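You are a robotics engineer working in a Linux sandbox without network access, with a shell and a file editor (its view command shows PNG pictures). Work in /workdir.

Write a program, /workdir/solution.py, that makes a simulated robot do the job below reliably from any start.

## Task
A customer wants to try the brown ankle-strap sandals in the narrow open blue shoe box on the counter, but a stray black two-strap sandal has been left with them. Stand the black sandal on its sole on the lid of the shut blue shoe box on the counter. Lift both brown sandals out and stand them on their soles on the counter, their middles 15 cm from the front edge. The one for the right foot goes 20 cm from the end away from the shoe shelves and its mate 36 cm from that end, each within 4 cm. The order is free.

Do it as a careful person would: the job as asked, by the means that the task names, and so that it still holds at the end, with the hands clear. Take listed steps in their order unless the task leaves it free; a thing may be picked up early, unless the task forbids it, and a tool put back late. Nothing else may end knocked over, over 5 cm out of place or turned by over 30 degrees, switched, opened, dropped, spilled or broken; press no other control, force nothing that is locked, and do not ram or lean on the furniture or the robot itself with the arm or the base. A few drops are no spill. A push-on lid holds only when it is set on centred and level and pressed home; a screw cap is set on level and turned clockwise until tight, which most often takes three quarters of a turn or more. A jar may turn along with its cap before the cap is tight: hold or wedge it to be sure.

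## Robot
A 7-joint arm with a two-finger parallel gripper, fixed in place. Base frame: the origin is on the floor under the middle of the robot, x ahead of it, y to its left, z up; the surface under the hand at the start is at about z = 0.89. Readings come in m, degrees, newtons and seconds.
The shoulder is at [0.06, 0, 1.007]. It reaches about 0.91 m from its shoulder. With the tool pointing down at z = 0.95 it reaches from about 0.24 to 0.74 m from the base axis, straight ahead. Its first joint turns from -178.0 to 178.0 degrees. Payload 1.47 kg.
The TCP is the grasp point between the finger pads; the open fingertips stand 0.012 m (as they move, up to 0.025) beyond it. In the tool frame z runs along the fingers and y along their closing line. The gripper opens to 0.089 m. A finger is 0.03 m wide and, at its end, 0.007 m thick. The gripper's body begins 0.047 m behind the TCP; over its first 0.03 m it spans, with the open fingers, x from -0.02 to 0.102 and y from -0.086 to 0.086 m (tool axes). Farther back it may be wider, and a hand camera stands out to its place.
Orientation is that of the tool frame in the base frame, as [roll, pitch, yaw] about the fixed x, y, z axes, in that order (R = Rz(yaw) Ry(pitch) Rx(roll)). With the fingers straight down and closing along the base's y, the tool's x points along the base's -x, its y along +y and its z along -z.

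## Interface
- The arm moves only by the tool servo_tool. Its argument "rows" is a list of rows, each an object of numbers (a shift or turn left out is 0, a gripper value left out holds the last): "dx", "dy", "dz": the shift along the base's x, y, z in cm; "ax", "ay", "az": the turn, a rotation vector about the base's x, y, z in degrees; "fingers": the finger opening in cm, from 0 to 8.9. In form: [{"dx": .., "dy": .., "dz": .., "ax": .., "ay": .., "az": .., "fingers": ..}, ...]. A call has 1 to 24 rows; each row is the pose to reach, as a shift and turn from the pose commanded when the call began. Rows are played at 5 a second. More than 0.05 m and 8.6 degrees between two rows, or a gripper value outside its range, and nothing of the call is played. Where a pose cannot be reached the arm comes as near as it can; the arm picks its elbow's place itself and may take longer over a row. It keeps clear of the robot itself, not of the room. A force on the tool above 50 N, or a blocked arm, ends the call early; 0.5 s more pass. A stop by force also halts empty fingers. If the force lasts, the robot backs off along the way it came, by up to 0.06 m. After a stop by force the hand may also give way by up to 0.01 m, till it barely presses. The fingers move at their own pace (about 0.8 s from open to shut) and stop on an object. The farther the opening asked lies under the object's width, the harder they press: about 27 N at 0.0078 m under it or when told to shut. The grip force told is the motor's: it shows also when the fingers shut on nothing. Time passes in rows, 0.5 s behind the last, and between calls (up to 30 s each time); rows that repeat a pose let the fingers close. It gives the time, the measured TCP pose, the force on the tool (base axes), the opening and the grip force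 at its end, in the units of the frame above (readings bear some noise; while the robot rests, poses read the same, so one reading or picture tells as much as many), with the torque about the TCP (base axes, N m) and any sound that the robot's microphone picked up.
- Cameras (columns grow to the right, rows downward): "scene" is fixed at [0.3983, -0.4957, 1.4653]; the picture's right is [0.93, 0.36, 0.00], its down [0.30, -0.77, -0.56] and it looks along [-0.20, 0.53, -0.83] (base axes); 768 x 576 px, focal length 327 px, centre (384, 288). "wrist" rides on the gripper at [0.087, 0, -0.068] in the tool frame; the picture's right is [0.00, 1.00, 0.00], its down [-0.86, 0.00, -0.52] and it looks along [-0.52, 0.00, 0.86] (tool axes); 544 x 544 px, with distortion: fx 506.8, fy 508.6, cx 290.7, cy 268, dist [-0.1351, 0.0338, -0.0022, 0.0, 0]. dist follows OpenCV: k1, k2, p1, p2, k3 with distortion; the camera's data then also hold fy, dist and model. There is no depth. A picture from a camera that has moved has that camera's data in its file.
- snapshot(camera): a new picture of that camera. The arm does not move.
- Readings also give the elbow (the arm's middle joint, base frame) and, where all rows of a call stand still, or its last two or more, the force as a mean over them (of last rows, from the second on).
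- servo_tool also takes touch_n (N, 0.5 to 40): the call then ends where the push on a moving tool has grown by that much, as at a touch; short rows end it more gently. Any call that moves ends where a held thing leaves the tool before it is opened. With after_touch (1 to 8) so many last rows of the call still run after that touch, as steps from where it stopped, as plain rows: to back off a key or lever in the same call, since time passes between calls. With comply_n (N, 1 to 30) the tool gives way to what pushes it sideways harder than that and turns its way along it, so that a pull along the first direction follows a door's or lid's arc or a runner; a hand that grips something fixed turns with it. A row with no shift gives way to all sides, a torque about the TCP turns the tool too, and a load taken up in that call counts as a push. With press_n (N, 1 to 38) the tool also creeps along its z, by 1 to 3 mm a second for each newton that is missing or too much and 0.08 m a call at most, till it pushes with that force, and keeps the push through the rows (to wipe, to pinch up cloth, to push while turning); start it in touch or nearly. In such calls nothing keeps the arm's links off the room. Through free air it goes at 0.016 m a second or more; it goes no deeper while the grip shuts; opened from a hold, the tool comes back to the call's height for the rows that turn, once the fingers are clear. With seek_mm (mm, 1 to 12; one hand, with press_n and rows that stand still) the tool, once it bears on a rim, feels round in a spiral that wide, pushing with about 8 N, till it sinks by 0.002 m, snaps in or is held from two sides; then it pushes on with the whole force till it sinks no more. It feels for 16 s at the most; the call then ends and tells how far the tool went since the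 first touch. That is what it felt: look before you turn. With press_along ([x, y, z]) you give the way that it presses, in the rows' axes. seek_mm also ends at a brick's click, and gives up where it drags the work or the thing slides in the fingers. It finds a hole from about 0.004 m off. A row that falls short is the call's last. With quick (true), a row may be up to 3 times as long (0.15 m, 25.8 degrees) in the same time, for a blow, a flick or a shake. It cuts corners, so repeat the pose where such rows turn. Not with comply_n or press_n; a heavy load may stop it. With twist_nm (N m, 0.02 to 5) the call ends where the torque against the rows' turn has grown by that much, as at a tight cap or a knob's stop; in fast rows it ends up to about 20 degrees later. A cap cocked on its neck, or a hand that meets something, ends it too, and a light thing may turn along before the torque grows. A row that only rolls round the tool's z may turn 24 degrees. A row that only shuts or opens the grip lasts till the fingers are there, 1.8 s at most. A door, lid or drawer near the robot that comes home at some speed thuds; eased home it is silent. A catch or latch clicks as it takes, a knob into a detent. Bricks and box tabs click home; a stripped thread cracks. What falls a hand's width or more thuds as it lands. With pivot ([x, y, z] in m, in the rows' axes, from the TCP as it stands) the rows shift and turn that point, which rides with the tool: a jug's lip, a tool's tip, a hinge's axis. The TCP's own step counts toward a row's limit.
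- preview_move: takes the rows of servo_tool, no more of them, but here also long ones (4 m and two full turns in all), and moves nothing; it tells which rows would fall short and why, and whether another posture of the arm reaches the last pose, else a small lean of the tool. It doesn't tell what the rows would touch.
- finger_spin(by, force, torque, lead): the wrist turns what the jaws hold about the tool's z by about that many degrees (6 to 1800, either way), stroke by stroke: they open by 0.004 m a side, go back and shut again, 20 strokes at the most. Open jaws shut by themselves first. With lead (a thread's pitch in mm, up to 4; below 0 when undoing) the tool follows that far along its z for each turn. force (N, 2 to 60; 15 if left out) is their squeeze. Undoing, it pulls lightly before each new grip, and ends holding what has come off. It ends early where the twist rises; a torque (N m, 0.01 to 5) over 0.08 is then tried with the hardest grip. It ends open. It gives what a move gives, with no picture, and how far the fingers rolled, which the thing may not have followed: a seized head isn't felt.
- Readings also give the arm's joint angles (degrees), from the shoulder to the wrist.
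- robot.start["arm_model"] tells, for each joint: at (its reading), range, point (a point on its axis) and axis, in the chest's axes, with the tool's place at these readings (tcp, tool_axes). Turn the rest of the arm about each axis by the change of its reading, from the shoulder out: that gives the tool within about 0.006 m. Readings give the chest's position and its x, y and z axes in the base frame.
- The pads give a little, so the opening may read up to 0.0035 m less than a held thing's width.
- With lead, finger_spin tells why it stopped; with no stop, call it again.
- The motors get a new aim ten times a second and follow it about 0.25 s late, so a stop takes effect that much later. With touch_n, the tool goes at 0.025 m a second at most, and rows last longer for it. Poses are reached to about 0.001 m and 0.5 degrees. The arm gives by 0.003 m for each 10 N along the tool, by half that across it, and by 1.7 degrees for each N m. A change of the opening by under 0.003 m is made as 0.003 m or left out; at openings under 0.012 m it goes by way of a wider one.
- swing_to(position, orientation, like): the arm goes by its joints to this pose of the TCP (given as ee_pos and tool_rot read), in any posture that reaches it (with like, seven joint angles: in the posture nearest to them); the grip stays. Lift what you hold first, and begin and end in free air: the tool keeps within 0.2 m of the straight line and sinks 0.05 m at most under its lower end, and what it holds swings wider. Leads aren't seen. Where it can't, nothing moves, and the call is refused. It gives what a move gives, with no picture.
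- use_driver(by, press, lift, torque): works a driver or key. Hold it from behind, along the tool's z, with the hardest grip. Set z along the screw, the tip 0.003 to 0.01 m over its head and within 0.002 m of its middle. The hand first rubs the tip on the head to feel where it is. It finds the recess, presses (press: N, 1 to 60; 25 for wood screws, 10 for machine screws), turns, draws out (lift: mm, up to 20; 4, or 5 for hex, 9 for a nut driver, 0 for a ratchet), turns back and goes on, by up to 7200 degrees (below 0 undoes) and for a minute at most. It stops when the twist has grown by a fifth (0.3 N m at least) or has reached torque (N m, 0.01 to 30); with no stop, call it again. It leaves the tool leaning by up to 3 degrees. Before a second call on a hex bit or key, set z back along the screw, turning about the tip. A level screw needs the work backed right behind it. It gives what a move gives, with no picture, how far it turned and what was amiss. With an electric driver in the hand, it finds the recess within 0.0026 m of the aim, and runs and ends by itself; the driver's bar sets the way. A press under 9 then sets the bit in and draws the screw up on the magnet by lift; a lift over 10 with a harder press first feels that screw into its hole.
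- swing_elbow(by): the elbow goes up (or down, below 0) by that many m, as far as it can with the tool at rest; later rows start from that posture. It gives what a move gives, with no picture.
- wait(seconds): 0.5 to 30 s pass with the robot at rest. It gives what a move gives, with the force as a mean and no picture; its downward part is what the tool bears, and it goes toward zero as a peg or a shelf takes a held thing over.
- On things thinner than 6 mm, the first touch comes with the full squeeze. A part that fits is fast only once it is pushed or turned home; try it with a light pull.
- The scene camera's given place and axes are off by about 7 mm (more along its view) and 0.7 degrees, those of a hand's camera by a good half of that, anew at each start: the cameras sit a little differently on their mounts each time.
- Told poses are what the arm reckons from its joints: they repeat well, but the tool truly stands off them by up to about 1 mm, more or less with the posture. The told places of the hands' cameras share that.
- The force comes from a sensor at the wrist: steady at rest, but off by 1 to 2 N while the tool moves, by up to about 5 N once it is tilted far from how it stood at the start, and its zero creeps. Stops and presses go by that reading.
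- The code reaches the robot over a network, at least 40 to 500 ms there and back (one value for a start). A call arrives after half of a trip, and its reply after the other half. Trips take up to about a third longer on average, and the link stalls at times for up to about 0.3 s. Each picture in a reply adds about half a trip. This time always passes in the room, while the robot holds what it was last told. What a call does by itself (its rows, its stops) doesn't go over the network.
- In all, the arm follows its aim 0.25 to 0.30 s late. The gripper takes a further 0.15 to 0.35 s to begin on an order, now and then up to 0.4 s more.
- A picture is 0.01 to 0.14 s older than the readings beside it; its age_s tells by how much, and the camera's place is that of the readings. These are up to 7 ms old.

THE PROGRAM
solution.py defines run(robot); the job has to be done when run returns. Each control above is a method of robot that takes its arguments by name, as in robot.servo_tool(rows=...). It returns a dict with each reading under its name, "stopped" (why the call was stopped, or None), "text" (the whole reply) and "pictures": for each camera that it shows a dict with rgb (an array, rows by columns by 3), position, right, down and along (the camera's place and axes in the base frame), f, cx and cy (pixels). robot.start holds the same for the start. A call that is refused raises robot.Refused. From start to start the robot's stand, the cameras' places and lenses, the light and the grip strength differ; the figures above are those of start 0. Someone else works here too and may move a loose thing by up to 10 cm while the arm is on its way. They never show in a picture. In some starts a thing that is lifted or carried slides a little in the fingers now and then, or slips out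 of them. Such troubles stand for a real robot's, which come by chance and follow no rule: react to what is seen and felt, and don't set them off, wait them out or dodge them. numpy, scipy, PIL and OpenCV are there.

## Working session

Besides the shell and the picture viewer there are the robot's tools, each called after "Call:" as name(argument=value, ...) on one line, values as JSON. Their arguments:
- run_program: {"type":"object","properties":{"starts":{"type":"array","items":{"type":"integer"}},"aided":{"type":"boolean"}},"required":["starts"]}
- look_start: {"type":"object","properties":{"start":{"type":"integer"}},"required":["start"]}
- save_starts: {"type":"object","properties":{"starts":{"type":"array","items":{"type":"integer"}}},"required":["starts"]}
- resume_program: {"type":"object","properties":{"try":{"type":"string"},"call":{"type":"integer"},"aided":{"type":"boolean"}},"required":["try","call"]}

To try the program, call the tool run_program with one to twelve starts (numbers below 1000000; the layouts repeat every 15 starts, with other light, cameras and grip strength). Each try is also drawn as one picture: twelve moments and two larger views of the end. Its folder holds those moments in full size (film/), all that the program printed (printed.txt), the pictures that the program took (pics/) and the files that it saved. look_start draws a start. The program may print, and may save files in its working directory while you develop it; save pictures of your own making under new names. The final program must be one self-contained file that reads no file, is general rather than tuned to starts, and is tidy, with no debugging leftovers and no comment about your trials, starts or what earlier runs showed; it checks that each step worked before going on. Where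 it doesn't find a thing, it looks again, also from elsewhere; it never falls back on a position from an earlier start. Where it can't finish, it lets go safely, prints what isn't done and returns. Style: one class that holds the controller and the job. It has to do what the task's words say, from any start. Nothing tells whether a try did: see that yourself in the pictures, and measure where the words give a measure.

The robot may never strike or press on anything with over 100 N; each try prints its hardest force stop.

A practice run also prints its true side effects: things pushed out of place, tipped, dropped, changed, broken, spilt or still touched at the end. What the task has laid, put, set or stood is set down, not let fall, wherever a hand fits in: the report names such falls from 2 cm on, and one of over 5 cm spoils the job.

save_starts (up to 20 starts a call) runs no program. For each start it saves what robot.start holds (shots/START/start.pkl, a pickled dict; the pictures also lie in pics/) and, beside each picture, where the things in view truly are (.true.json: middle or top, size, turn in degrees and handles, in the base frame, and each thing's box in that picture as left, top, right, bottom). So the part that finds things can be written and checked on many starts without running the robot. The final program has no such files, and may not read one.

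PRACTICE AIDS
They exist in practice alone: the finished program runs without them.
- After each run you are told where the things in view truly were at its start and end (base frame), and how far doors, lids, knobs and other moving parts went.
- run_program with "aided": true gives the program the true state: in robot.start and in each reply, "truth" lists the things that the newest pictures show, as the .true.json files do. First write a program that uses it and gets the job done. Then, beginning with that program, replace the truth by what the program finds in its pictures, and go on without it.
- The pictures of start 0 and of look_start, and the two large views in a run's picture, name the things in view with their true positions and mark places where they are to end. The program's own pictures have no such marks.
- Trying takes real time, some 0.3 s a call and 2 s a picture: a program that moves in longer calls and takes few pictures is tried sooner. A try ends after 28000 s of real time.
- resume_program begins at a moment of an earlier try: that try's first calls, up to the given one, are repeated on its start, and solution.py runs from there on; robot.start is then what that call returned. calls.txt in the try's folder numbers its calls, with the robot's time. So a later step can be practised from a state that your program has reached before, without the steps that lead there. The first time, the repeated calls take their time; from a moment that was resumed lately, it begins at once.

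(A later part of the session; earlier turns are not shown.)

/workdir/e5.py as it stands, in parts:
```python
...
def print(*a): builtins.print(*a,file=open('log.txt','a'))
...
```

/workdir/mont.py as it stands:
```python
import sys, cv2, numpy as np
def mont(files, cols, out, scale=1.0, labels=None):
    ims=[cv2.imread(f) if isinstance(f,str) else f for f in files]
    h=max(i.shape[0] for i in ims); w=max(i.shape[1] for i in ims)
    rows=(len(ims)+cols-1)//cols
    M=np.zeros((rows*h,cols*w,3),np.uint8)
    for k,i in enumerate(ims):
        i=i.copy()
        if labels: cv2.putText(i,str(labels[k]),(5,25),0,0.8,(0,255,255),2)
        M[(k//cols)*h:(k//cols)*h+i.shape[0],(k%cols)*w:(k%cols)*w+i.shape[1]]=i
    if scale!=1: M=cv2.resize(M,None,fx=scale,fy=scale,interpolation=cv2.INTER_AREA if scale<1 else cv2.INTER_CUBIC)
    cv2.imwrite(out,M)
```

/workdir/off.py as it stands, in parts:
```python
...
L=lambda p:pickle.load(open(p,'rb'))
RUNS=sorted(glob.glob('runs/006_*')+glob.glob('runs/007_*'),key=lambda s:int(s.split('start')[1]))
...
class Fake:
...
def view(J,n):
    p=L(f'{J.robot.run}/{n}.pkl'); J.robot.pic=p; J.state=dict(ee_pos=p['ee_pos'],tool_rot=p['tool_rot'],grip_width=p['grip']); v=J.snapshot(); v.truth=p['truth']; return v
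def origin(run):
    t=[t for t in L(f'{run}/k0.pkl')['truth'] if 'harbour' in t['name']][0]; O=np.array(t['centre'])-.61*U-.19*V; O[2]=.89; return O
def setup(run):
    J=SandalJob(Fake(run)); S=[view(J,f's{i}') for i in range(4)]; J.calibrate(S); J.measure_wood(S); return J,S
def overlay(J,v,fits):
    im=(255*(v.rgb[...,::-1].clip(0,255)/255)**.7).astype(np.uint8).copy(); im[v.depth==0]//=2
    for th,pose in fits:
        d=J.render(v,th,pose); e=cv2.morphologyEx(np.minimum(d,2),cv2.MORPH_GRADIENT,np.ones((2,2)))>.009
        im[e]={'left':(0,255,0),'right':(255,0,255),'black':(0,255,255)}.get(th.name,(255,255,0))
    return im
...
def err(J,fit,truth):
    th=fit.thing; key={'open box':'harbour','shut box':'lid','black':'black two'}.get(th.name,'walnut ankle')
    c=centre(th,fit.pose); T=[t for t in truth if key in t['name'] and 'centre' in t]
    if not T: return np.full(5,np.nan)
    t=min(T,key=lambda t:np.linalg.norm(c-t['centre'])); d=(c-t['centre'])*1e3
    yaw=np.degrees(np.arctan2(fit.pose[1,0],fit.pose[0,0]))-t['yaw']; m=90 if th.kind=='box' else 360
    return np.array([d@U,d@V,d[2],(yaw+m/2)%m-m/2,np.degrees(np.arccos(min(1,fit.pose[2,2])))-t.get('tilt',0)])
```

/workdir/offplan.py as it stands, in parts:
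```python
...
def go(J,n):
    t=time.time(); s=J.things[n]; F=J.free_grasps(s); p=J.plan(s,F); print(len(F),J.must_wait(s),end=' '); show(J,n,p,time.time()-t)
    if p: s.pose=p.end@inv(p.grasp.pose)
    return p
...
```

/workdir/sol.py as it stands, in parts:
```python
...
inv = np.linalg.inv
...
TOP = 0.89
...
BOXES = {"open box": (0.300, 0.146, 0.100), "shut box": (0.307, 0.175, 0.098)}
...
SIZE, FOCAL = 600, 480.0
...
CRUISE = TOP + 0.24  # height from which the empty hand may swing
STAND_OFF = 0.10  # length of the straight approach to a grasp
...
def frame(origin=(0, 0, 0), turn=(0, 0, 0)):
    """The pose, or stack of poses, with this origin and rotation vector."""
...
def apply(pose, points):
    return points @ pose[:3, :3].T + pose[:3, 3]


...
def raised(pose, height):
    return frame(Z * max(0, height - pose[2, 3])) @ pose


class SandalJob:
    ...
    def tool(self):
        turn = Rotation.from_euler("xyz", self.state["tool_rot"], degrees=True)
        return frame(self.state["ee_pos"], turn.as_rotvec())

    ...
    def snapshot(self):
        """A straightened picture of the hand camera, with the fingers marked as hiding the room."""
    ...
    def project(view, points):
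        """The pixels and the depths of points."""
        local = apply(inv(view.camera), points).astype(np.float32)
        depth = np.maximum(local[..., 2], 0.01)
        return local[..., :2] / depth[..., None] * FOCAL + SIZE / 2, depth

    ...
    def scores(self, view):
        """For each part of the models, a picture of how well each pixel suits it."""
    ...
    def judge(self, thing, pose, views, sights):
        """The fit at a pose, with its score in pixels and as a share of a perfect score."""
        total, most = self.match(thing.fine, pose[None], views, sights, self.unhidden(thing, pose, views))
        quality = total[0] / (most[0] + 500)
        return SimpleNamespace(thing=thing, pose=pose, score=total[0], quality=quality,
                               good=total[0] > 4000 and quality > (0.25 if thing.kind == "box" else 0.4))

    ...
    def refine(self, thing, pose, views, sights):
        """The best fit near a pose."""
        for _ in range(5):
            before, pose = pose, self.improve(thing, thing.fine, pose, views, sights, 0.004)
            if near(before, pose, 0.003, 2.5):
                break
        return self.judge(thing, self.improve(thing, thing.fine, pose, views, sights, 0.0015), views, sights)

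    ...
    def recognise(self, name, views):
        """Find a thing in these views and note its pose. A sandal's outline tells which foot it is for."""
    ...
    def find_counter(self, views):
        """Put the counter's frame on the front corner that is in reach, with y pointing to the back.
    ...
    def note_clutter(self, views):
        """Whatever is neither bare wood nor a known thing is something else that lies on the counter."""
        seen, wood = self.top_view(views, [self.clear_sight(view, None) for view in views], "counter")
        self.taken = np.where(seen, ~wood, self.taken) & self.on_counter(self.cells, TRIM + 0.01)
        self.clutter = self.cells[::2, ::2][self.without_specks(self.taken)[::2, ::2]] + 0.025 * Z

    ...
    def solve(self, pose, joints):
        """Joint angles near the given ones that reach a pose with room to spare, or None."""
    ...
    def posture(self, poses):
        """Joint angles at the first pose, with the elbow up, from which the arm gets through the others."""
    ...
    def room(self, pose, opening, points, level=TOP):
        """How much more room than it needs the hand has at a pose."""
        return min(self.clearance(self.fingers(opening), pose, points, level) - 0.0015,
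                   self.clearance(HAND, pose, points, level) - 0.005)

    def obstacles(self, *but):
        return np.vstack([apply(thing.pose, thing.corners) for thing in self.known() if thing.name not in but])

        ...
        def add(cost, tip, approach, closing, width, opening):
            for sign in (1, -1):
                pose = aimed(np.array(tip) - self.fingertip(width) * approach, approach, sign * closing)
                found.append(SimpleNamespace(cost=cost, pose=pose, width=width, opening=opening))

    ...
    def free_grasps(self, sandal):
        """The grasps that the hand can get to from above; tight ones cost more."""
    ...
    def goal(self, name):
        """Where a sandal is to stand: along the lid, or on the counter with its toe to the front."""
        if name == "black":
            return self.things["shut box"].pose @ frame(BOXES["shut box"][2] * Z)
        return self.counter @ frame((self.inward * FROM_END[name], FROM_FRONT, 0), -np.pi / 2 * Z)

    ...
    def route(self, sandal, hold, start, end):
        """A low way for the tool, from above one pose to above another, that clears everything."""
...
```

View /workdir/v/a.jpg

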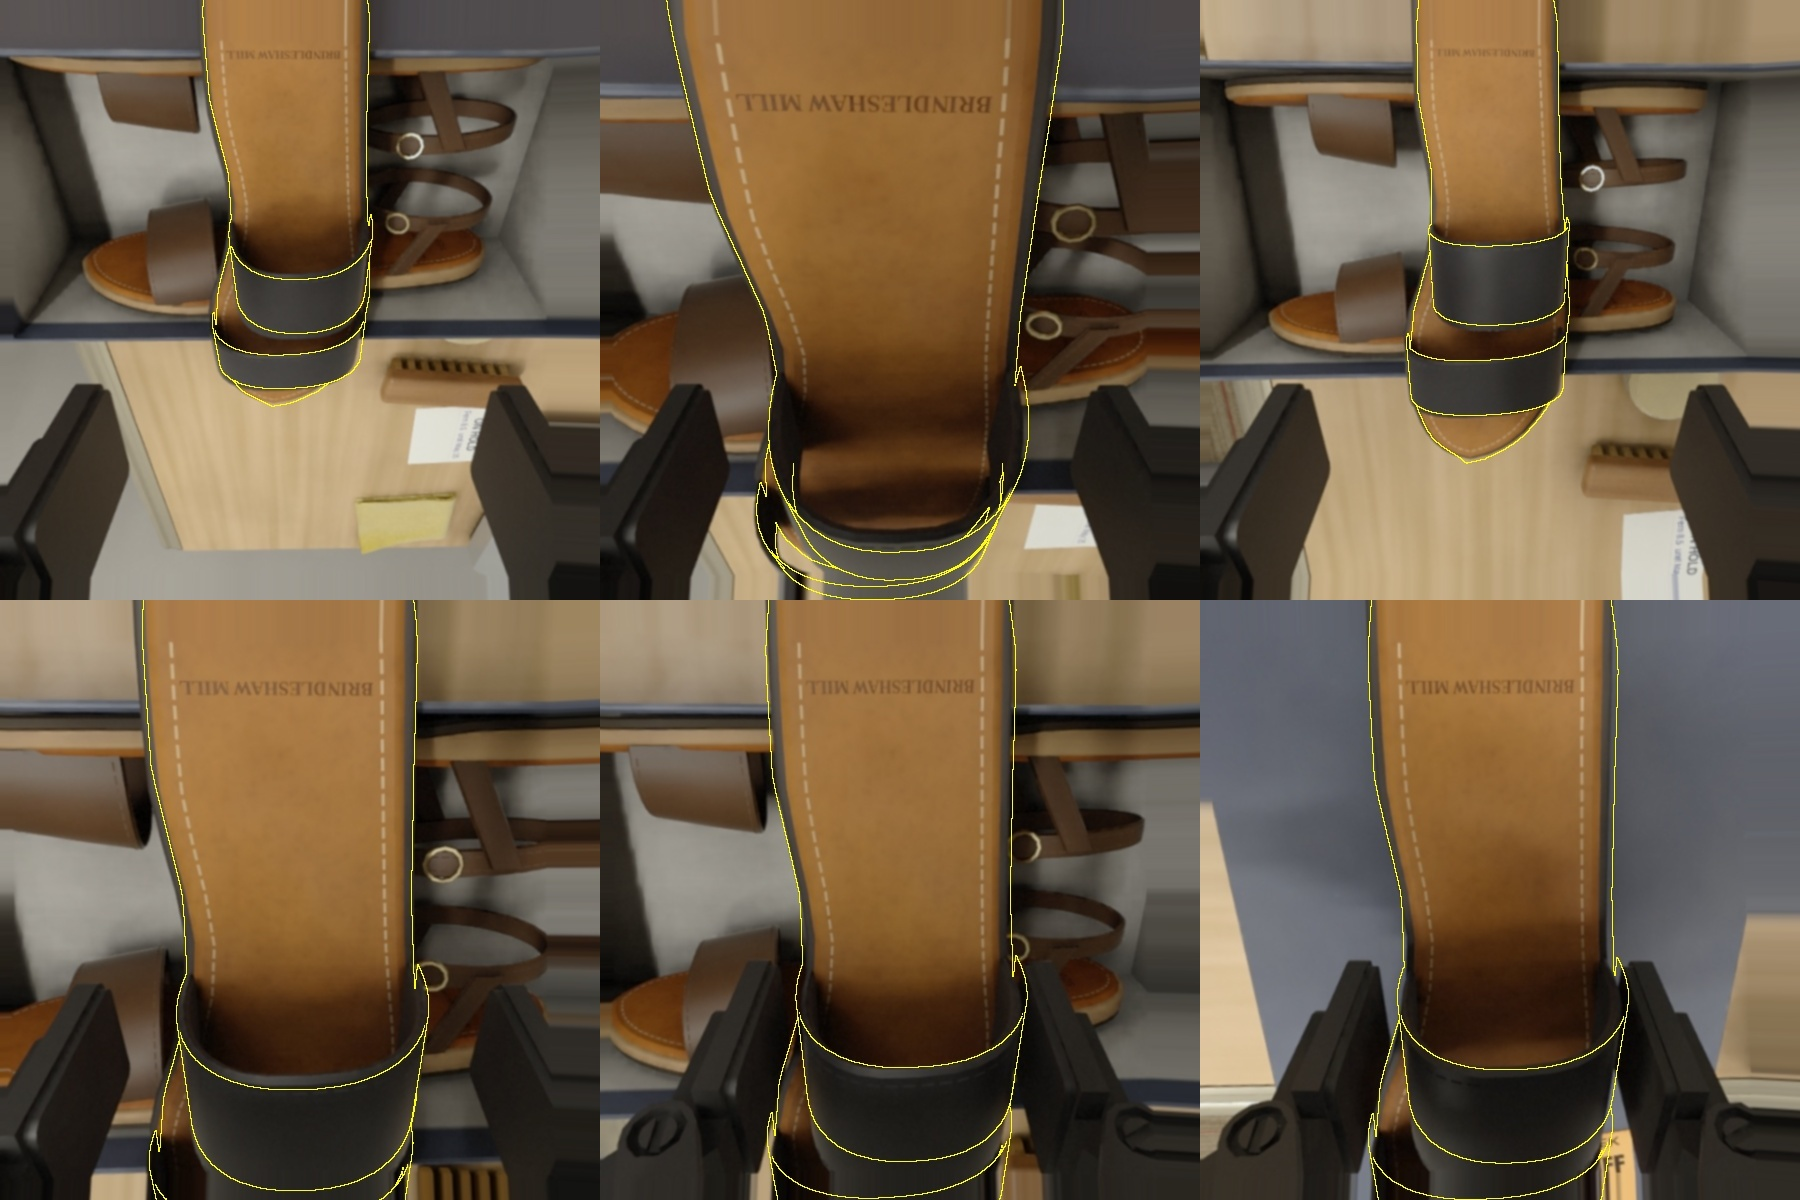

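```bash
cd /workdir; cat e5.py | head -90; sed -n 20,30p runs/008_start1/calls.txt; cat mk.sh 2>/dev/null
```

```text
import builtins
def print(*a): builtins.print(*a,file=open('log.txt','a'))
def run(robot):
    global O0
    a=Arm(robot); K=Kin(robot.start)
    tr=robot.start['truth']; known={}
    def upd(tr,tag):
        for t in tr or []:
            if 'centre' not in t: continue
            nm=t['name']; c=np.array(t['centre'])
            if 'walnut' in nm: continue
            if nm in known and np.linalg.norm(np.array(known[nm]['centre'])-c)>0.008 and 'black' not in nm: print('  MOVED',tag,nm,known[nm]['centre'],known[nm].get('yaw'),c,t.get('yaw'))
            known[nm]=t
        out=[]
        for t in tr or []:
            if 'strap sandal' in t['name']:
                c=np.array(t['centre'])-O0; out.append('%s %.3f %.3f %.3f y%d t%d'%(t['name'][0],c@U,c@V,c[2],t['yaw'],t['tilt']))
        print(tag,a.last['t'],'w',a.last['grip_width'],a.last['finger_force'],'Fz',a.last['ft_force'][2],' | '.join(out))
    def S(n): a.snap(n); upd(a.snapr.get('truth'),n)
    k=[t for t in tr if 'black two' in t['name']][0]
    O0=np.array(k['centre'])-0.61*U-0.19*V; O0[2]=0.89
    upd(tr,'start')
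    for i,az in enumerate((-80,-50,-20,10)):
        d=np.array([np.cos(np.radians(az)),np.sin(np.radians(az)),0])
        p,R=view_pose(0.6*d+0.89*Z,-Z+0.25*d,-d,0.54)
        if i==0: swing(a,K,p,R)
        else: a.move(p,R)
        S(f's{i}')
    c=W(.61,.19,.1)
    a.move(*view_pose(c,-Z+0.3*U,-V,0.33)); S('k0')
    a.move(*view_pose(c,-Z-0.3*U,-V,0.33)); S('k1')
    k=known['black two-strap sandal']; y=np.radians(k['yaw']); f=np.array([np.cos(y),np.sin(y),0])
    R=tool(-Z+0.0*V,f); g=np.array(k['centre'])+0.005*f-0.002*Z
    swing(a,K,g+0.08*Z,R); S('k2')
    k=known['black two-strap sandal']; y=np.radians(k['yaw']); f=np.array([np.cos(y),np.sin(y),0])
    R=tool(-Z+0.0*V,f); g=np.array(k['centre'])+0.005*f-0.002*Z
    a.move(g+0.08*Z,R); a.move(g,step=0.005,touch_n=5); a.grip(0); upd(a.last['truth'],'shut')
    a.move(g+0.03*Z,step=0.02); S('k3')
    l=np.array(known['168 by 300 mm shoe box lid']['centre'])+0.038*Z-0.055*V-0.02*U
    a.move(l+0.03*Z); upd(a.last['truth'],'over'); a.move(l+0.03*Z,tool(-Z,V)); S('k4')
    a.move(l-0.01*Z,step=0.004,touch_n=4); a.grip(0.089); a.move(a.p+0.1*Z); upd(a.last['truth'],'set')
    a.move(*view_pose(l,-Z+0.3*U,-V,0.33)); S('k5')
    for nm,sg,ug in (('A',1,0.36),('B',-1,0.2)):
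        b=known['harbour sandal box']; c=np.array(b['centre']); y=np.radians(b['yaw']); bu=-np.array([np.cos(y),np.sin(y),0]); bv=np.cross(bu,Z)
        if bu@U<0: bu,bv=-bu,-bv
        swing(a,K,*view_pose(c,-Z-0.1*sg*U,-V,0.34)); S(nm+'a')
        a.move(*view_pose(c,-Z-0.5*sg*U,-V,0.34)); S(nm+'b')
        n=sg*bu; r=np.radians(18)
        R=tool(-Z*np.cos(r)-n*np.sin(r),(-Z*np.sin(r)+n*np.cos(r)))
        g=c-n*0.0675-0.0575*bv+0.028*Z+n*0.033
        swing(a,K,g-0.1*R[:,2],R); S(nm+'0')
        a.grip(0.065)
        a.move(g,step=0.005,touch_n=4); a.grip(0); upd(a.last['truth'],'shut')
        a.move(g+0.11*Z,step=0.015); S(nm+'1')
        Q=rot(np.cross(n,Z),80)
        p=W(ug,0.14-0.0575,0.04)-n*0.035
        a.move(W(0.42,0.085,0.19),None); upd(a.last['truth'],'carry')
        a.move(p+0.07*Z,Q@R); S(nm+'2')
        a.move(p-0.02*Z,step=0.004,touch_n=4); upd(a.last['truth'],'touch')
        a.grip(0.065)
        a.move(a.p-0.03*a.R[:,2]+0.03*Z); a.move(a.p+0.14*Z); upd(a.last['truth'],'set')
        a.grip(0.089)
    swing(a,K,*view_pose(W(0.28,0.15,0),-Z,-V,0.42)); S('e0')
    a.move(*view_pose(W(0.28,0.15,0),-Z+0.6*V,-V,0.38)); S('e1')
    a.move(*view_pose(W(0.28,0.15,0),-Z+0.5*U,-V,0.38)); S('e2')
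20 35.2 s snapshot
21 37.7 s swing_to
22 38.1 s snapshot
23 40.2 s swing_to
24 40.5 s snapshot
25 44.3 s swing_to
26 45.4 s servo_tool
27 45.8 s snapshot
28 51.0 s servo_tool
29 51.3 s snapshot
30 54.1 s servo_tool
```

```bash
cd /workdir; cat > solution.py <<'EOF'
import numpy as np
def run(robot):
    def say(tag,r):
        T=[t for t in r.get('truth') or [] if 'black two' in t['name']]
        print(tag,r['ee_pos'],r['tool_rot'],r['grip_width'],r['ft_force'],r.get('torque'),[(t['centre'],t['yaw'],t['tilt']) for t in T])
    say('s',robot.servo_tool(rows=[dict(dz=0)]))
    for f in (7.5,6.8,6.3,5.9,5.5,0):
        r=robot.servo_tool(rows=[dict(fingers=f)]); r['truth']=robot.snapshot(camera='wrist').get('truth'); say(f,r)
    robot.snapshot(camera='scene')
EOF
```

```text
(no output)
```

Call:
resume_program(try="008_start1", call=29, aided=true)

```text
start 1: the program ran to its end; ended at 66 s after 14 calls; force stops 0; side effects: sandal tried left is still touched; picture: runs/009_start1/film.png
truly, at the start (base frame, m): black two-strap sandal middle [0.51, -0.283, 1.016], turned -135.0 degrees; 168 by 300 mm shoe box lid middle [0.679, -0.113, 0.974], turned -135.0 degrees; walnut ankle-strap sandal middle [0.48, -0.313, 0.931], turned 135.0 degrees; stock counter top [0.933, -0.141, 0.89], turned -135.0 degrees; walnut ankle-strap sandal middle [0.539, -0.254, 0.931], turned 135.0 degrees
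truly, at the end (base frame, m): black two-strap sandal middle [0.513, -0.287, 1.015], turned -135.0 degrees; 168 by 300 mm shoe box lid middle [0.679, -0.113, 0.974], turned -135.0 degrees; walnut ankle-strap sandal middle [0.481, -0.313, 0.931], turned 135.0 degrees; stock counter top [0.933, -0.141, 0.89], turned -135.0 degrees; walnut ankle-strap sandal middle [0.539, -0.254, 0.931], turned 135.0 degrees; harbour sandal box middle [0.51, -0.283, 0.94], turned -135.0 degrees; foam applicator middle [0.52, -0.47, 0.903]; fern sandal box middle [0.679, -0.113, 0.938], turned -135.0 degrees; crepe suede brush middle [0.456, -0.534, 0.905], turned -51.0 degrees; HELD stamp middle [0.654, -0.527, 0.926], turned -143.0 degrees; barcode scanner middle [0.751, -0.496, 0.972], turned -135.0 degrees; VOID stamp middle [0.587, -0.587, 0.929], turned -130.0 degrees; printer power switch middle [0.848, -0.41, 0.966], turned to 12.0 degrees (shut -12.0, open 12.0); new hold card middle [0.4, -0.626, 0.89], turned -131.0 degrees; print key middle [0.903, -0.34, 0.966], slid to -0.0 (shut 0.0, open 0.003); ink pad middle [0.661, -0.66, 0.897], turned -135.0 degrees
truly, parts that move: printer power switch turns from -12 (shut) to 12 (open) degrees: 12 at the start, 12 to 12 on the way, 12 at the end; print key slides from 0 (shut) to 3 (open) mm: -0 at the start, -0 to -0 on the way, -0 at the end; top care unit drawer slides from 0 (shut) to 465 (open) mm: 0 at the start, 0 to 0 on the way, 0 at the end; markdown dial turns from -45 (shut) to 45 (open) degrees: -45 at the start, -45 to -45 on the way, -45 at the end; clear key slides from 0 (shut) to 3 (open) mm: -0 at the start, -0 to -0 on the way, -0 at the end
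s [0.5127, -0.2881, 1.0191] [179.0, 10.2, 45.6] 0.0887 [-0.2, -0.3, 0.0] [0.04, -0.02, 0.0] [([0.51, -0.283, 1.016], -135.0, 0)]
7.5 [0.5128, -0.2881, 1.0191] [179.3, 10.6, 45.6] 0.0748 [-0.2, -0.3, 0.0] [0.03, -0.02, 0.01] [([0.51, -0.283, 1.016], -135.0, 0)]
6.8 [0.5127, -0.2877, 1.0195] [179.4, 10.6, 45.6] 0.0679 [-0.5, 0.6, 1.6] [0.05, 0.03, -0.01] [([0.51, -0.283, 1.016], -135.0, 0)]
6.3 [0.5124, -0.2873, 1.0202] [179.4, 10.2, 45.6] 0.0641 [-1.9, 1.5, 3.8] [0.12, 0.09, -0.01] [([0.511, -0.284, 1.015], -135.0, 1)]
5.9 [0.5129, -0.2876, 1.0219] [179.4, 10.1, 45.5] 0.0609 [-0.7, 1.2, 4.8] [0.12, 0.01, -0.02] [([0.511, -0.284, 1.015], -135.0, 1)]
5.5 [0.5136, -0.2877, 1.0236] [178.8, 10.2, 45.4] 0.0571 [-0.4, -0.1, 6.8] [0.29, 0.13, -0.02] [([0.512, -0.285, 1.015], -135.0, 1)]
0 [0.5133, -0.2872, 1.0247] [178.9, 10.0, 45.5] 0.0519 [-1.5, 2.0, 7.8] [-0.01, -0.19, 0.08] [([0.513, -0.286, 1.015], -135.0, 1)]
```

```bash
cd /workdir; export OMP_NUM_THREADS=1 OPENBLAS_NUM_THREADS=1; cat > t.py <<'EOF'
from offplan import *
r=RUNS[2]
J,S=setup(r); J.find_counter(S); T=J.things
print([J.recognise(n,S) for n in BOXES])
K=[view(J,n) for n in ('k0','k1')]; J.recognise('black',K); J.note_clutter(S); J.note_clutter(K)
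go(J,'black')
A=[view(J,n) for n in ('Aa','Ab')]; J.recognise('left',A); T['right'].pose=None
A=[view(J,n) for n in ('Ba','Bb')]; J.recognise('right',A)
pickle.dump({k:t.pose for k,t in T.items()}|dict(counter=J.counter,inward=J.inward,clutter=J.clutter),open('v/st2.pkl','wb'))
s=T['left']; F=J.free_grasps(s)
print(np.degrees(J.arm.low),np.degrees(J.arm.high))
for g in F:
    st=s.pose@g.pose; before=st@frame(-STAND_OFF*Z)
    print('%.2f'%g.cost,g.width,'zW',st[:3,2].round(2),'xW',st[:3,0].round(2),st[:3,3].round(3))
    for nm,p in (('cruise',raised(before,CRUISE)),('before',before),('start',st),('lift',raised(st,TOP+.21))):
        q=J.posture([p]); print('    ',nm,None if q is None else np.degrees(q).round())
    for roll in (0,10,-10):
        rolled = frame(turn=np.radians(roll) * X); rolled = frame(-apply(rolled, s.corners)[:, 2].min() * Z) @ rolled
        end=J.goal('left')@rolled@g.pose; rm=J.room(rolled@g.pose,g.opening,np.zeros((0,3)),level=0)
        if rm>0.001:
            q=J.posture([end]); print('     end',roll,round(rm*1e3,1),None if q is None else np.degrees(q).round(), J.room(end,g.opening,J.obstacles('left')).round(3),J.room(end@frame(-.06*Z),g.opening,J.obstacles('left')).round(3))
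EOF
python3 t.py
```

```text
[True, True]
17 False black cost 0.00 w 0.061 zS [ 0.  0. -1.] xW [ 0.7   0.71 -0.02] zW [-0.04  0.01 -1.  ] room 8.6 rest [-0.  0. -0.] yaw 0 tilt 0 q [-30.   6.  -1.  83.  -1.  93. -76.] h [152, 151, 150, 150, 150, 149, 148, 147, 147] t 0.4
[-169. -110. -169.   20. -169.  -89. -169.] [169. 112. 169. 175. 169. 172. 169.]
0.35 0.033999999999999996 zW [-0.27  0.   -0.96] xW [-0.67 -0.71  0.19] [ 0.412 -0.232  0.978]
     cruise [-28.   7.   1.  80.  -7. 107. 106.]
     before [-29.   5.   2.  92.  -7.  97. 107.]
     start [-33.   1.   4. 112.  -8.  80. 107.]
     lift [-31.   1.   2.  93.  -8. 100. 105.]
0.35 0.033999999999999996 zW [-0.27  0.   -0.96] xW [ 0.67  0.71 -0.19] [ 0.412 -0.232  0.978]
     cruise [-28.   7.   1.  80.  -7. 107. -74.]
     before [-28.   5.   0.  92.  -7.  97. -73.]
     start [-29.   1.  -1. 112.  -8.  80. -73.]
     lift [-29.   1.   0.  93.  -7. 100. -75.]
     end 10 9.3 [ -65.   32.  -32.  100.   46.  118. -156.] 0.009 0.032
0.21 0.033999999999999996 zW [-0.34 -0.07 -0.94] xW [-0.64 -0.71  0.29] [ 0.413 -0.23   0.977]
     cruise [-25.  10.   3.  77. -13. 109. 109.]
     before [-27.   7.   4.  90. -12.  99. 111.]
     start [-32.   3.   6. 111. -13.  82. 111.]
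     lift [-30.   2.   4.  91. -13. 102. 107.]
0.21 0.033999999999999996 zW [-0.34 -0.07 -0.94] xW [ 0.64  0.71 -0.29] [ 0.413 -0.23   0.977]
     cruise [-25.  10.   2.  77. -12. 109. -71.]
     before [-25.   7.   2.  90. -12.  99. -70.]
     start [-27.   3.   1. 111. -13.  82. -69.]
     lift [-27.   2.   2.  91. -13. 102. -73.]
     end 10 22.0 [ -63.   26.  -31.  103.   43.  112. -154.] 0.022 0.05
0.10 0.033999999999999996 zW [-0.4  -0.15 -0.9 ] xW [-0.6  -0.7   0.38] [ 0.414 -0.229  0.976]
     cruise [-23.  12.   5.  74. -18. 112. 111.]
     before [-24.  10.   5.  88. -17. 102. 114.]
     start [-31.   5.   8. 110. -18.  85. 115.]
     lift [-29.   4.   7.  90. -18. 104. 110.]
1.24 0.033999999999999996 zW [-0.4  -0.15 -0.9 ] xW [ 0.6   0.7  -0.38] [ 0.414 -0.229  0.976]
     cruise [-21.  12.   3.  75. -17. 112. -69.]
     before [-22.  10.   3.  88. -17. 101. -66.]
     start [-26.   5.   2. 110. -17.  85. -65.]
     lift [-25.   4.   3.  90. -18. 104. -71.]
     end 0 3.7 [ -65.   31.  -32.  100.   45.  115. -157.] 0.004 0.028
     end 10 24.3 [ -62.   21.  -29.  106.   40.  106. -152.] 0.024 0.058
0.14 0.033999999999999996 zW [-0.46 -0.22 -0.86] xW [-0.56 -0.68  0.47] [ 0.415 -0.228  0.974]
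     cruise [-20.  15.   6.  72. -23. 116. 113.]
     before [-22.  13.   7.  87. -21. 104. 117.]
     start [-30.   7.  10. 108. -23.  88. 118.]
     lift [-28.   6.   9.  90. -23. 107. 112.]
1.16 0.033999999999999996 zW [-0.52 -0.29 -0.8 ] xW [-0.51 -0.65  0.56] [ 0.416 -0.226  0.972]
     cruise [-17.  19.   8.  69. -28. 119. 115.]
     before [-19.  16.   9.  85. -26. 107. 120.]
     start [-30.   9.  13. 107. -27.  91. 122.]
     lift [-27.   7.  11.  89. -28. 109. 113.]
     end 10 14.2 [-73.  10. -12. 113.  31.  92.  36.] 0.014 0.057
```

```bash
cd /workdir; export OMP_NUM_THREADS=1 OPENBLAS_NUM_THREADS=1; cat > t.py <<'EOF'
from offplan import *
r=RUNS[2]
J=SandalJob(Fake(r)); T=J.things; D=L('v/st2.pkl')
for k in T: T[k].pose=D[k]
J.counter,J.inward,J.clutter=D['counter'],D['inward'],D['clutter']
s=T['left']; F=J.free_grasps(s); g=F[3]
rolled = frame(turn=np.radians(5) * X); rolled = frame(-apply(rolled, s.corners)[:, 2].min() * Z) @ rolled
end=J.goal('left')@frame((0.007,0,0))@rolled@g.pose; st=s.pose@g.pose
away=end@frame(-.06*Z); leave=[end,away,raised(away,CRUISE)]
way=J.route(s,g,st,end); before=st@frame(-STAND_OFF*Z)
P=[raised(before, CRUISE), before, st, *way, *leave]
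q=J.posture(P[:1])
for p in P:
    q2=J.solve(p,q); print(p[:3,3].round(3),p[:3,2].round(2),None if q2 is None else np.degrees(q2).round())
    if q2 is not None: q=q2
print(J.posture(leave), J.posture(leave[1:]),J.posture(leave[2:]))
EOF
python3 t.py
```

```text
[ 0.447 -0.223  1.13 ] [-0.34 -0.07 -0.94] [-24.  10.   1.  77. -12. 109. -71.]
[ 0.447 -0.223  1.071] [-0.34 -0.07 -0.94] [-24.   7.   1.  90. -12.  99. -70.]
[ 0.413 -0.23   0.977] [-0.34 -0.07 -0.94] [-26.   3.  -0. 111. -12.  82. -69.]
[ 0.413 -0.23   1.101] [-0.34 -0.07 -0.94] [-26.   2.   0.  91. -12. 102. -73.]
[ 0.387 -0.247  1.104] [-0.2   0.04 -0.98] [-31.  -3.  -3.  97.  -5.  98. -81.]
[ 0.361 -0.263  1.099] [-0.07  0.17 -0.98] [-36.  -7.  -7. 101.   3.  95. -90.]
[ 0.335 -0.28   1.087] [ 0.07  0.28 -0.96] [ -41.   -8.  -11.  105.   12.   93. -100.]
[ 0.309 -0.296  1.064] [ 0.2   0.39 -0.9 ] [ -47.   -7.  -15.  109.   19.   93. -111.]
[ 0.283 -0.312  0.998] [ 0.32  0.5  -0.81] [ -54.   -1.  -17.  116.   27.   90. -126.]
[ 0.257 -0.329  0.992] [ 0.43  0.58 -0.69] [ -63.    5.  -17.  112.   33.   98. -135.]
[ 0.231 -0.345  0.988] [ 0.52  0.66 -0.55] [ -73.   14.  -15.  107.   37.  107. -143.]
[ 0.205 -0.362  0.98 ] [ 0.59  0.71 -0.39] [ -83.   23.  -11.  100.   40.  115. -148.]
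[ 0.205 -0.362  0.932] [ 0.59  0.71 -0.39] [ -87.   27.   -6.  102.   38.  109. -151.]
[ 0.17  -0.404  0.955] [ 0.59  0.71 -0.39] [ -93.   33.   -3.   89.   36.  117. -148.]
[ 0.17  -0.404  1.13 ] [ 0.59  0.71 -0.39] [ -97.   27.    0.   71.   45.  136. -130.]
[-1.1256  0.5357 -0.5689  1.7662  0.7864  2.0341 -2.7511] [-1.34    0.6203 -0.4343  1.5237  0.7494  2.1432 -2.6947] [-1.4069  0.5142 -0.4403  1.2081  0.9046  2.4713 -2.3737]
```

```bash
cd /workdir; export OMP_NUM_THREADS=1 OPENBLAS_NUM_THREADS=1; cat > mkst.py <<'EOF'
from offplan import *
print(RUNS)
done=set()
for r in RUNS:
    O=origin(r); st={-9:0,-6:1,1:2}[int(round(O[0]*100))]; print(r,st)
    if st in done: continue
    done.add(st)
    J,S=setup(r); J.find_counter(S); T=J.things
    print([J.recognise(n,S) for n in BOXES])
    K=[view(J,n) for n in ('k0','k1')]; J.recognise('black',K); J.note_clutter(S); J.note_clutter(K)
    k=T['black'].pose; go(J,'black')
    A=[view(J,n) for n in ('Aa','Ab')]; J.recognise('left',A); T['right'].pose=None
    A=[view(J,n) for n in ('Ba','Bb')]; J.recognise('right',A); T['black'].pose=k
    pickle.dump({k:t.pose for k,t in T.items()}|dict(counter=J.counter,inward=J.inward,clutter=J.clutter,run=r),open(f'v/st{st}.pkl','wb'))
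EOF
python3 mkst.py; cat >> offplan.py <<'EOF'
def scene(st):
    D=L(f'v/st{st}.pkl'); J=SandalJob(Fake(D['run']))
    for k in J.things: J.things[k].pose=D[k]
    J.counter,J.inward,J.clutter=D['counter'],D['inward'],D['clutter']
    return J
EOF
cat > t.py <<'EOF'
from offplan import *
J=scene(2); T=J.things; go(J,'black')
s=T['left']; F=J.free_grasps(s); g=F[3]; print([round(g.cost,2) for g in F])
rolled = frame(turn=np.radians(5) * X); rolled = frame(-apply(rolled, s.corners)[:, 2].min() * Z) @ rolled
end=J.goal('left')@frame((0.007,0,0))@rolled@g.pose; st=s.pose@g.pose
away=end@frame(-.06*Z); leave=[end,away,raised(away,CRUISE)]
way=J.route(s,g,st,end); before=st@frame(-STAND_OFF*Z)
P=[raised(before, CRUISE), before, st, *way, *leave]
q=J.posture(P[:1])
for p in P:
    q2=J.solve(p,q); print(p[:3,3].round(3),p[:3,2].round(2),None if q2 is None else np.degrees(q2).round())
    if q2 is not None: q=q2
print(J.posture(leave), J.posture(leave[1:]),J.posture(leave[2:]))
EOF
python3 t.py
```

```text
['runs/006_start1', 'runs/006_start2', 'runs/006_start3', 'runs/006_start4', 'runs/006_start5', 'runs/006_start6', 'runs/007_start7', 'runs/007_start8', 'runs/007_start9', 'runs/007_start10', 'runs/007_start11', 'runs/007_start12', 'runs/007_start13', 'runs/007_start14', 'runs/007_start15', 'runs/007_start16']
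runs/006_start1 1
[True, True]
17 False black cost 0.01 w 0.061 zS [-0.17  0.   -0.98] xW [0.7  0.7  0.16] zW [ 0.12  0.11 -0.99] room 8.6 rest [ 0.  0. -0.] yaw 0 tilt 0 q [-36.  11.  -3.  77.  10.  90. -84.] h [153, 152, 152, 151, 151, 151, 150, 150] t 0.5
runs/006_start2 2
[True, True]
17 False black cost 0.06 w 0.061 zS [-0.34  0.   -0.94] xW [0.67 0.66 0.34] zW [ 0.23  0.25 -0.94] room 8.7 rest [-0.  0. -0.] yaw 180 tilt 0 q [-39.  25.  -3.  60.  21.  94. -85.] h [154, 154, 153, 153, 153, 152, 151, 151] t 0.7
runs/006_start3 0
[True, True]
17 False black cost 0.00 w 0.061 zS [ 0.  0. -1.] xW [ 0.7   0.71 -0.02] zW [-0.04  0.01 -1.  ] room 8.6 rest [-0.  0. -0.] yaw 0 tilt 0 q [-30.   6.  -1.  83.  -1.  93. -76.] h [152, 151, 150, 150, 150, 149, 148, 147, 147] t 0.3
runs/006_start4 1
runs/006_start5 2
runs/006_start6 0
runs/007_start7 1
runs/007_start8 2
runs/007_start9 0
runs/007_start10 1
runs/007_start11 2
runs/007_start12 1
runs/007_start13 2
runs/007_start14 2
runs/007_start15 0
runs/007_start16 1
17 False black cost 0.06 w 0.061 zS [-0.34  0.   -0.94] xW [0.67 0.66 0.34] zW [ 0.23  0.25 -0.94] room 8.7 rest [-0.  0. -0.] yaw 180 tilt 0 q [-39.  25.  -3.  60.  21.  94. -85.] h [154, 154, 153, 153, 153, 152, 151, 151] t 1.0
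[np.float64(0.35), np.float64(0.35), np.float64(0.21), np.float64(0.21), np.float64(0.09), np.float64(1.02), np.float64(0.14), np.float64(0.89)]Traceback (most recent call last):
  File "/workdir/t.py", line 11, in <module>
    q2=J.solve(p,q); print(p[:3,3].round(3),p[:3,2].round(2),None if q2 is None else np.degrees(q2).round())
  File "/workdir/sol.py", line 646, in solve
    turns = frame(turn=arm.axes * (joints - arm.rest)[:, None])
                                   ~~~~~~~^~~~~~~~~~
TypeError: unsupported operand type(s) for -: 'NoneType' and 'float'
```

```bash
cd /workdir; export OMP_NUM_THREADS=1 OPENBLAS_NUM_THREADS=1; cat > t.py <<'EOF'
from offplan import *
J=scene(2); T=J.things; go(J,'black')
s=T['left']; F=J.free_grasps(s); g=F[3]; print([round(g.cost,2) for g in F])
rolled = frame(turn=np.radians(5) * X); rolled = frame(-apply(rolled, s.corners)[:, 2].min() * Z) @ rolled
end=J.goal('left')@frame((0.007,0,0))@rolled@g.pose; st=s.pose@g.pose
away=end@frame(-.06*Z); leave=[end,away,raised(away,CRUISE)]
way=J.route(s,g,st,end); before=st@frame(-STAND_OFF*Z)
P=[raised(before, CRUISE), before, st, *way, *leave]
q=J.posture(P[2:3])
for p in P:
    q2=J.solve(p,q); q3=J.posture([p]); print(p[:3,3].round(3),p[:3,2].round(2),None if q2 is None else np.degrees(q2).round(),None if q3 is None else np.degrees(q3).round())
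    if q2 is not None: q=q2
print(J.posture(leave), J.posture(leave[1:]),J.posture(leave[2:]))
EOF
python3 t.py
```

```text
17 False black cost 0.06 w 0.061 zS [-0.34  0.   -0.94] xW [0.67 0.66 0.34] zW [ 0.23  0.25 -0.94] room 8.7 rest [-0.  0. -0.] yaw 180 tilt 0 q [-39.  25.  -3.  60.  21.  94. -85.] h [154, 154, 153, 153, 153, 152, 151, 151] t 1.0
[np.float64(0.35), np.float64(0.35), np.float64(0.21), np.float64(0.21), np.float64(0.09), np.float64(1.02), np.float64(0.14), np.float64(0.89)]
[ 0.553 -0.259  1.13 ] [-0.33 -0.07 -0.94] None None
[ 0.553 -0.259  1.071] [-0.33 -0.07 -0.94] [-23.  37.   1.  47. -12. 112. -71.] [-23.  37.   1.  47. -12. 112. -71.]
[ 0.521 -0.266  0.977] [-0.33 -0.07 -0.94] [-25.  25.   1.  81. -12.  90. -69.] [-25.  25.   1.  81. -12.  90. -69.]
[ 0.521 -0.266  1.1  ] [-0.33 -0.07 -0.94] [-24.  30.   1.  53. -13. 112. -73.] [-25.  30.   1.  53. -13. 113. -73.]
[ 0.495 -0.282  1.104] [-0.2   0.05 -0.98] [-32.  21.   2.  65.  -4. 105. -78.] [-31.  21.   0.  65.  -4. 105. -78.]
[ 0.469 -0.299  1.099] [-0.06  0.17 -0.98] [-40.  15.   1.  75.   5.  98. -85.] [-37.  15.  -2.  75.   6.  99. -86.]
[ 0.444 -0.315  1.088] [ 0.08  0.28 -0.96] [-46.  11.  -0.  83.  15.  95. -94.] [-41.  11.  -6.  83.  16.  95. -95.]
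[ 0.418 -0.331  1.064] [ 0.21  0.39 -0.9 ] [ -53.   10.   -2.   90.   24.   92. -104.] [ -45.   10.  -11.   90.   25.   93. -105.]
[ 0.392 -0.347  0.994] [ 0.33  0.49 -0.81] [ -59.   13.   -3.  100.   32.   87. -117.] [ -47.   13.  -16.  100.   35.   88. -119.]
[ 0.367 -0.364  0.994] [ 0.43  0.58 -0.69] [ -66.   17.   -3.   98.   39.   94. -125.] [ -50.   18.  -22.   98.   43.   97. -128.]
[ 0.341 -0.38   0.992] [ 0.52  0.65 -0.55] [ -73.   22.   -3.   95.   44.  102. -131.] [ -55.   24.  -25.   94.   50.  107. -135.]
[ 0.315 -0.396  0.98 ] [ 0.6   0.7  -0.39] [ -80.   30.   -1.   91.   48.  109. -136.] [ -62.   32.  -25.   90.   56.  116. -141.]
[ 0.315 -0.396  0.932] [ 0.6   0.7  -0.39] [ -81.   34.    1.   93.   46.  104. -140.] [ -61.   36.  -26.   91.   56.  113. -146.]
[ 0.28  -0.438  0.955] [ 0.6   0.7  -0.39] [ -87.   39.    2.   80.   44.  112. -137.] [ -71.   41.  -20.   78.   54.  119. -142.]
[ 0.28  -0.438  1.13 ] [ 0.6   0.7  -0.39] [ -90.   35.    5.   61.   52.  127. -117.] [ -76.   36.  -20.   60.   63.  134. -122.]
[-1.0657  0.6354 -0.4496  1.5935  0.9741  1.9714 -2.5463] [-1.2454  0.719  -0.357   1.365   0.9355  2.0777 -2.4832] [-1.3191  0.6297 -0.3485  1.0497  1.101   2.3435 -2.1243]
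```

```bash
cd /workdir; export OMP_NUM_THREADS=1 OPENBLAS_NUM_THREADS=1; cat > hand_eval.py <<'EOF'
from off import *
def truth_pose(t,roll_sign=0):
    yaw=np.radians(t['yaw']); P=frame(turn=yaw*Z)@frame(turn=roll_sign*np.radians(t['tilt'])*X)
    P[:3,3]=np.array(t['centre'])-P[:3,2]*.026; return P
def cases(r):
    J,S=setup(r); out=[]
    for n,name,sg in (('k2','black',0),('k3','black',0),('k4','black',0),('A0','left',1),('A1','left',1),('A2','left',1),('B0','right',-1),('B1','right',-1),('B2','right',-1)):
        v=view(J,n); key='black two' if name=='black' else 'walnut ankle'
        T=[t for t in v.truth if key in t['name']]
        if not T: continue
        tcp=v.tool[:3,3]+ (v.tool[:3,2]*.1 if n[1]=='0' or n=='k2' else 0)
        if n in('A0','B0'): T=sorted(T,key=lambda t:sg*(np.array(t['centre'])@U))[:1]
        t=min(T,key=lambda t:np.linalg.norm(tcp-t['centre']))
        P=max((truth_pose(t,s) for s in (1,-1)),key=lambda P:sg*(P[:3,2]@U)) if sg else truth_pose(t)
        out.append((n,name,v,P,t))
    return J,out
def votemap(J,v,th,pose):
    mesh=th.fine; im=np.full((SIZE,SIZE),-1,np.int32)
    facing=np.sum((apply(inv(pose),v.camera[:3,3])-mesh.points)*mesh.areas,1)>0; k=facing|mesh.both
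    px,d=J.project(v,apply(pose,mesh.quads[k])); c=np.round(px*16).astype(np.int32); parts=mesh.parts[k]
    for i in np.argsort(-d.mean(1)): cv2.fillConvexPoly(im,c[i],int(parts[i]),shift=4)
    sc=np.take_along_axis(J.scores(v),np.maximum(im,0)[None],0)[0]*(im>=0)*(v.depth>0)
    g=(v.rgb.mean(2)*.6).astype(np.uint8); o=np.dstack([g,g,g]).astype(np.float32); o[...,1]+=np.maximum(sc,0)*150; o[...,2]+=np.maximum(-sc,0)*220
    return o.clip(0,255).astype(np.uint8)
if __name__=='__main__':
    J,C=cases(RUNS[3]); ims=[]
    for n,name,v,P,t in C:
        if n in('k3','A1','A2'):
            th=J.things[name]; J.held=th; J.state=dict(ee_pos=v.tool[:3,3],tool_rot=Rotation.from_matrix(v.tool[:3,:3]).as_euler('xyz',degrees=True))
            f=J.refine(th,P,[v],[v.depth]); print(n,t['tilt'],J.judge(th,P,[v],[v.depth]).quality,f.quality,err(J,f,v.truth))
            ims+=[overlay(J,v,[(th,P)]),votemap(J,v,th,P),votemap(J,v,th,f.pose)]
    mont(ims,3,'v/a.jpg')
EOF
python3 hand_eval.py
```

```text
k3 0 0.5749969609066099 0.6343570692670093 [-0.7924 -0.225   1.3252  0.7071  2.2726]
A1 88 0.6139815908235294 0.6674126532526073 [-7.3239 -0.4028 -3.6581 -1.119  -1.548 ]
A2 9 0.7937049694597863 0.8364779026932102 [ 0.9076 -0.9684 -1.6712 -0.5274  2.4931]
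```

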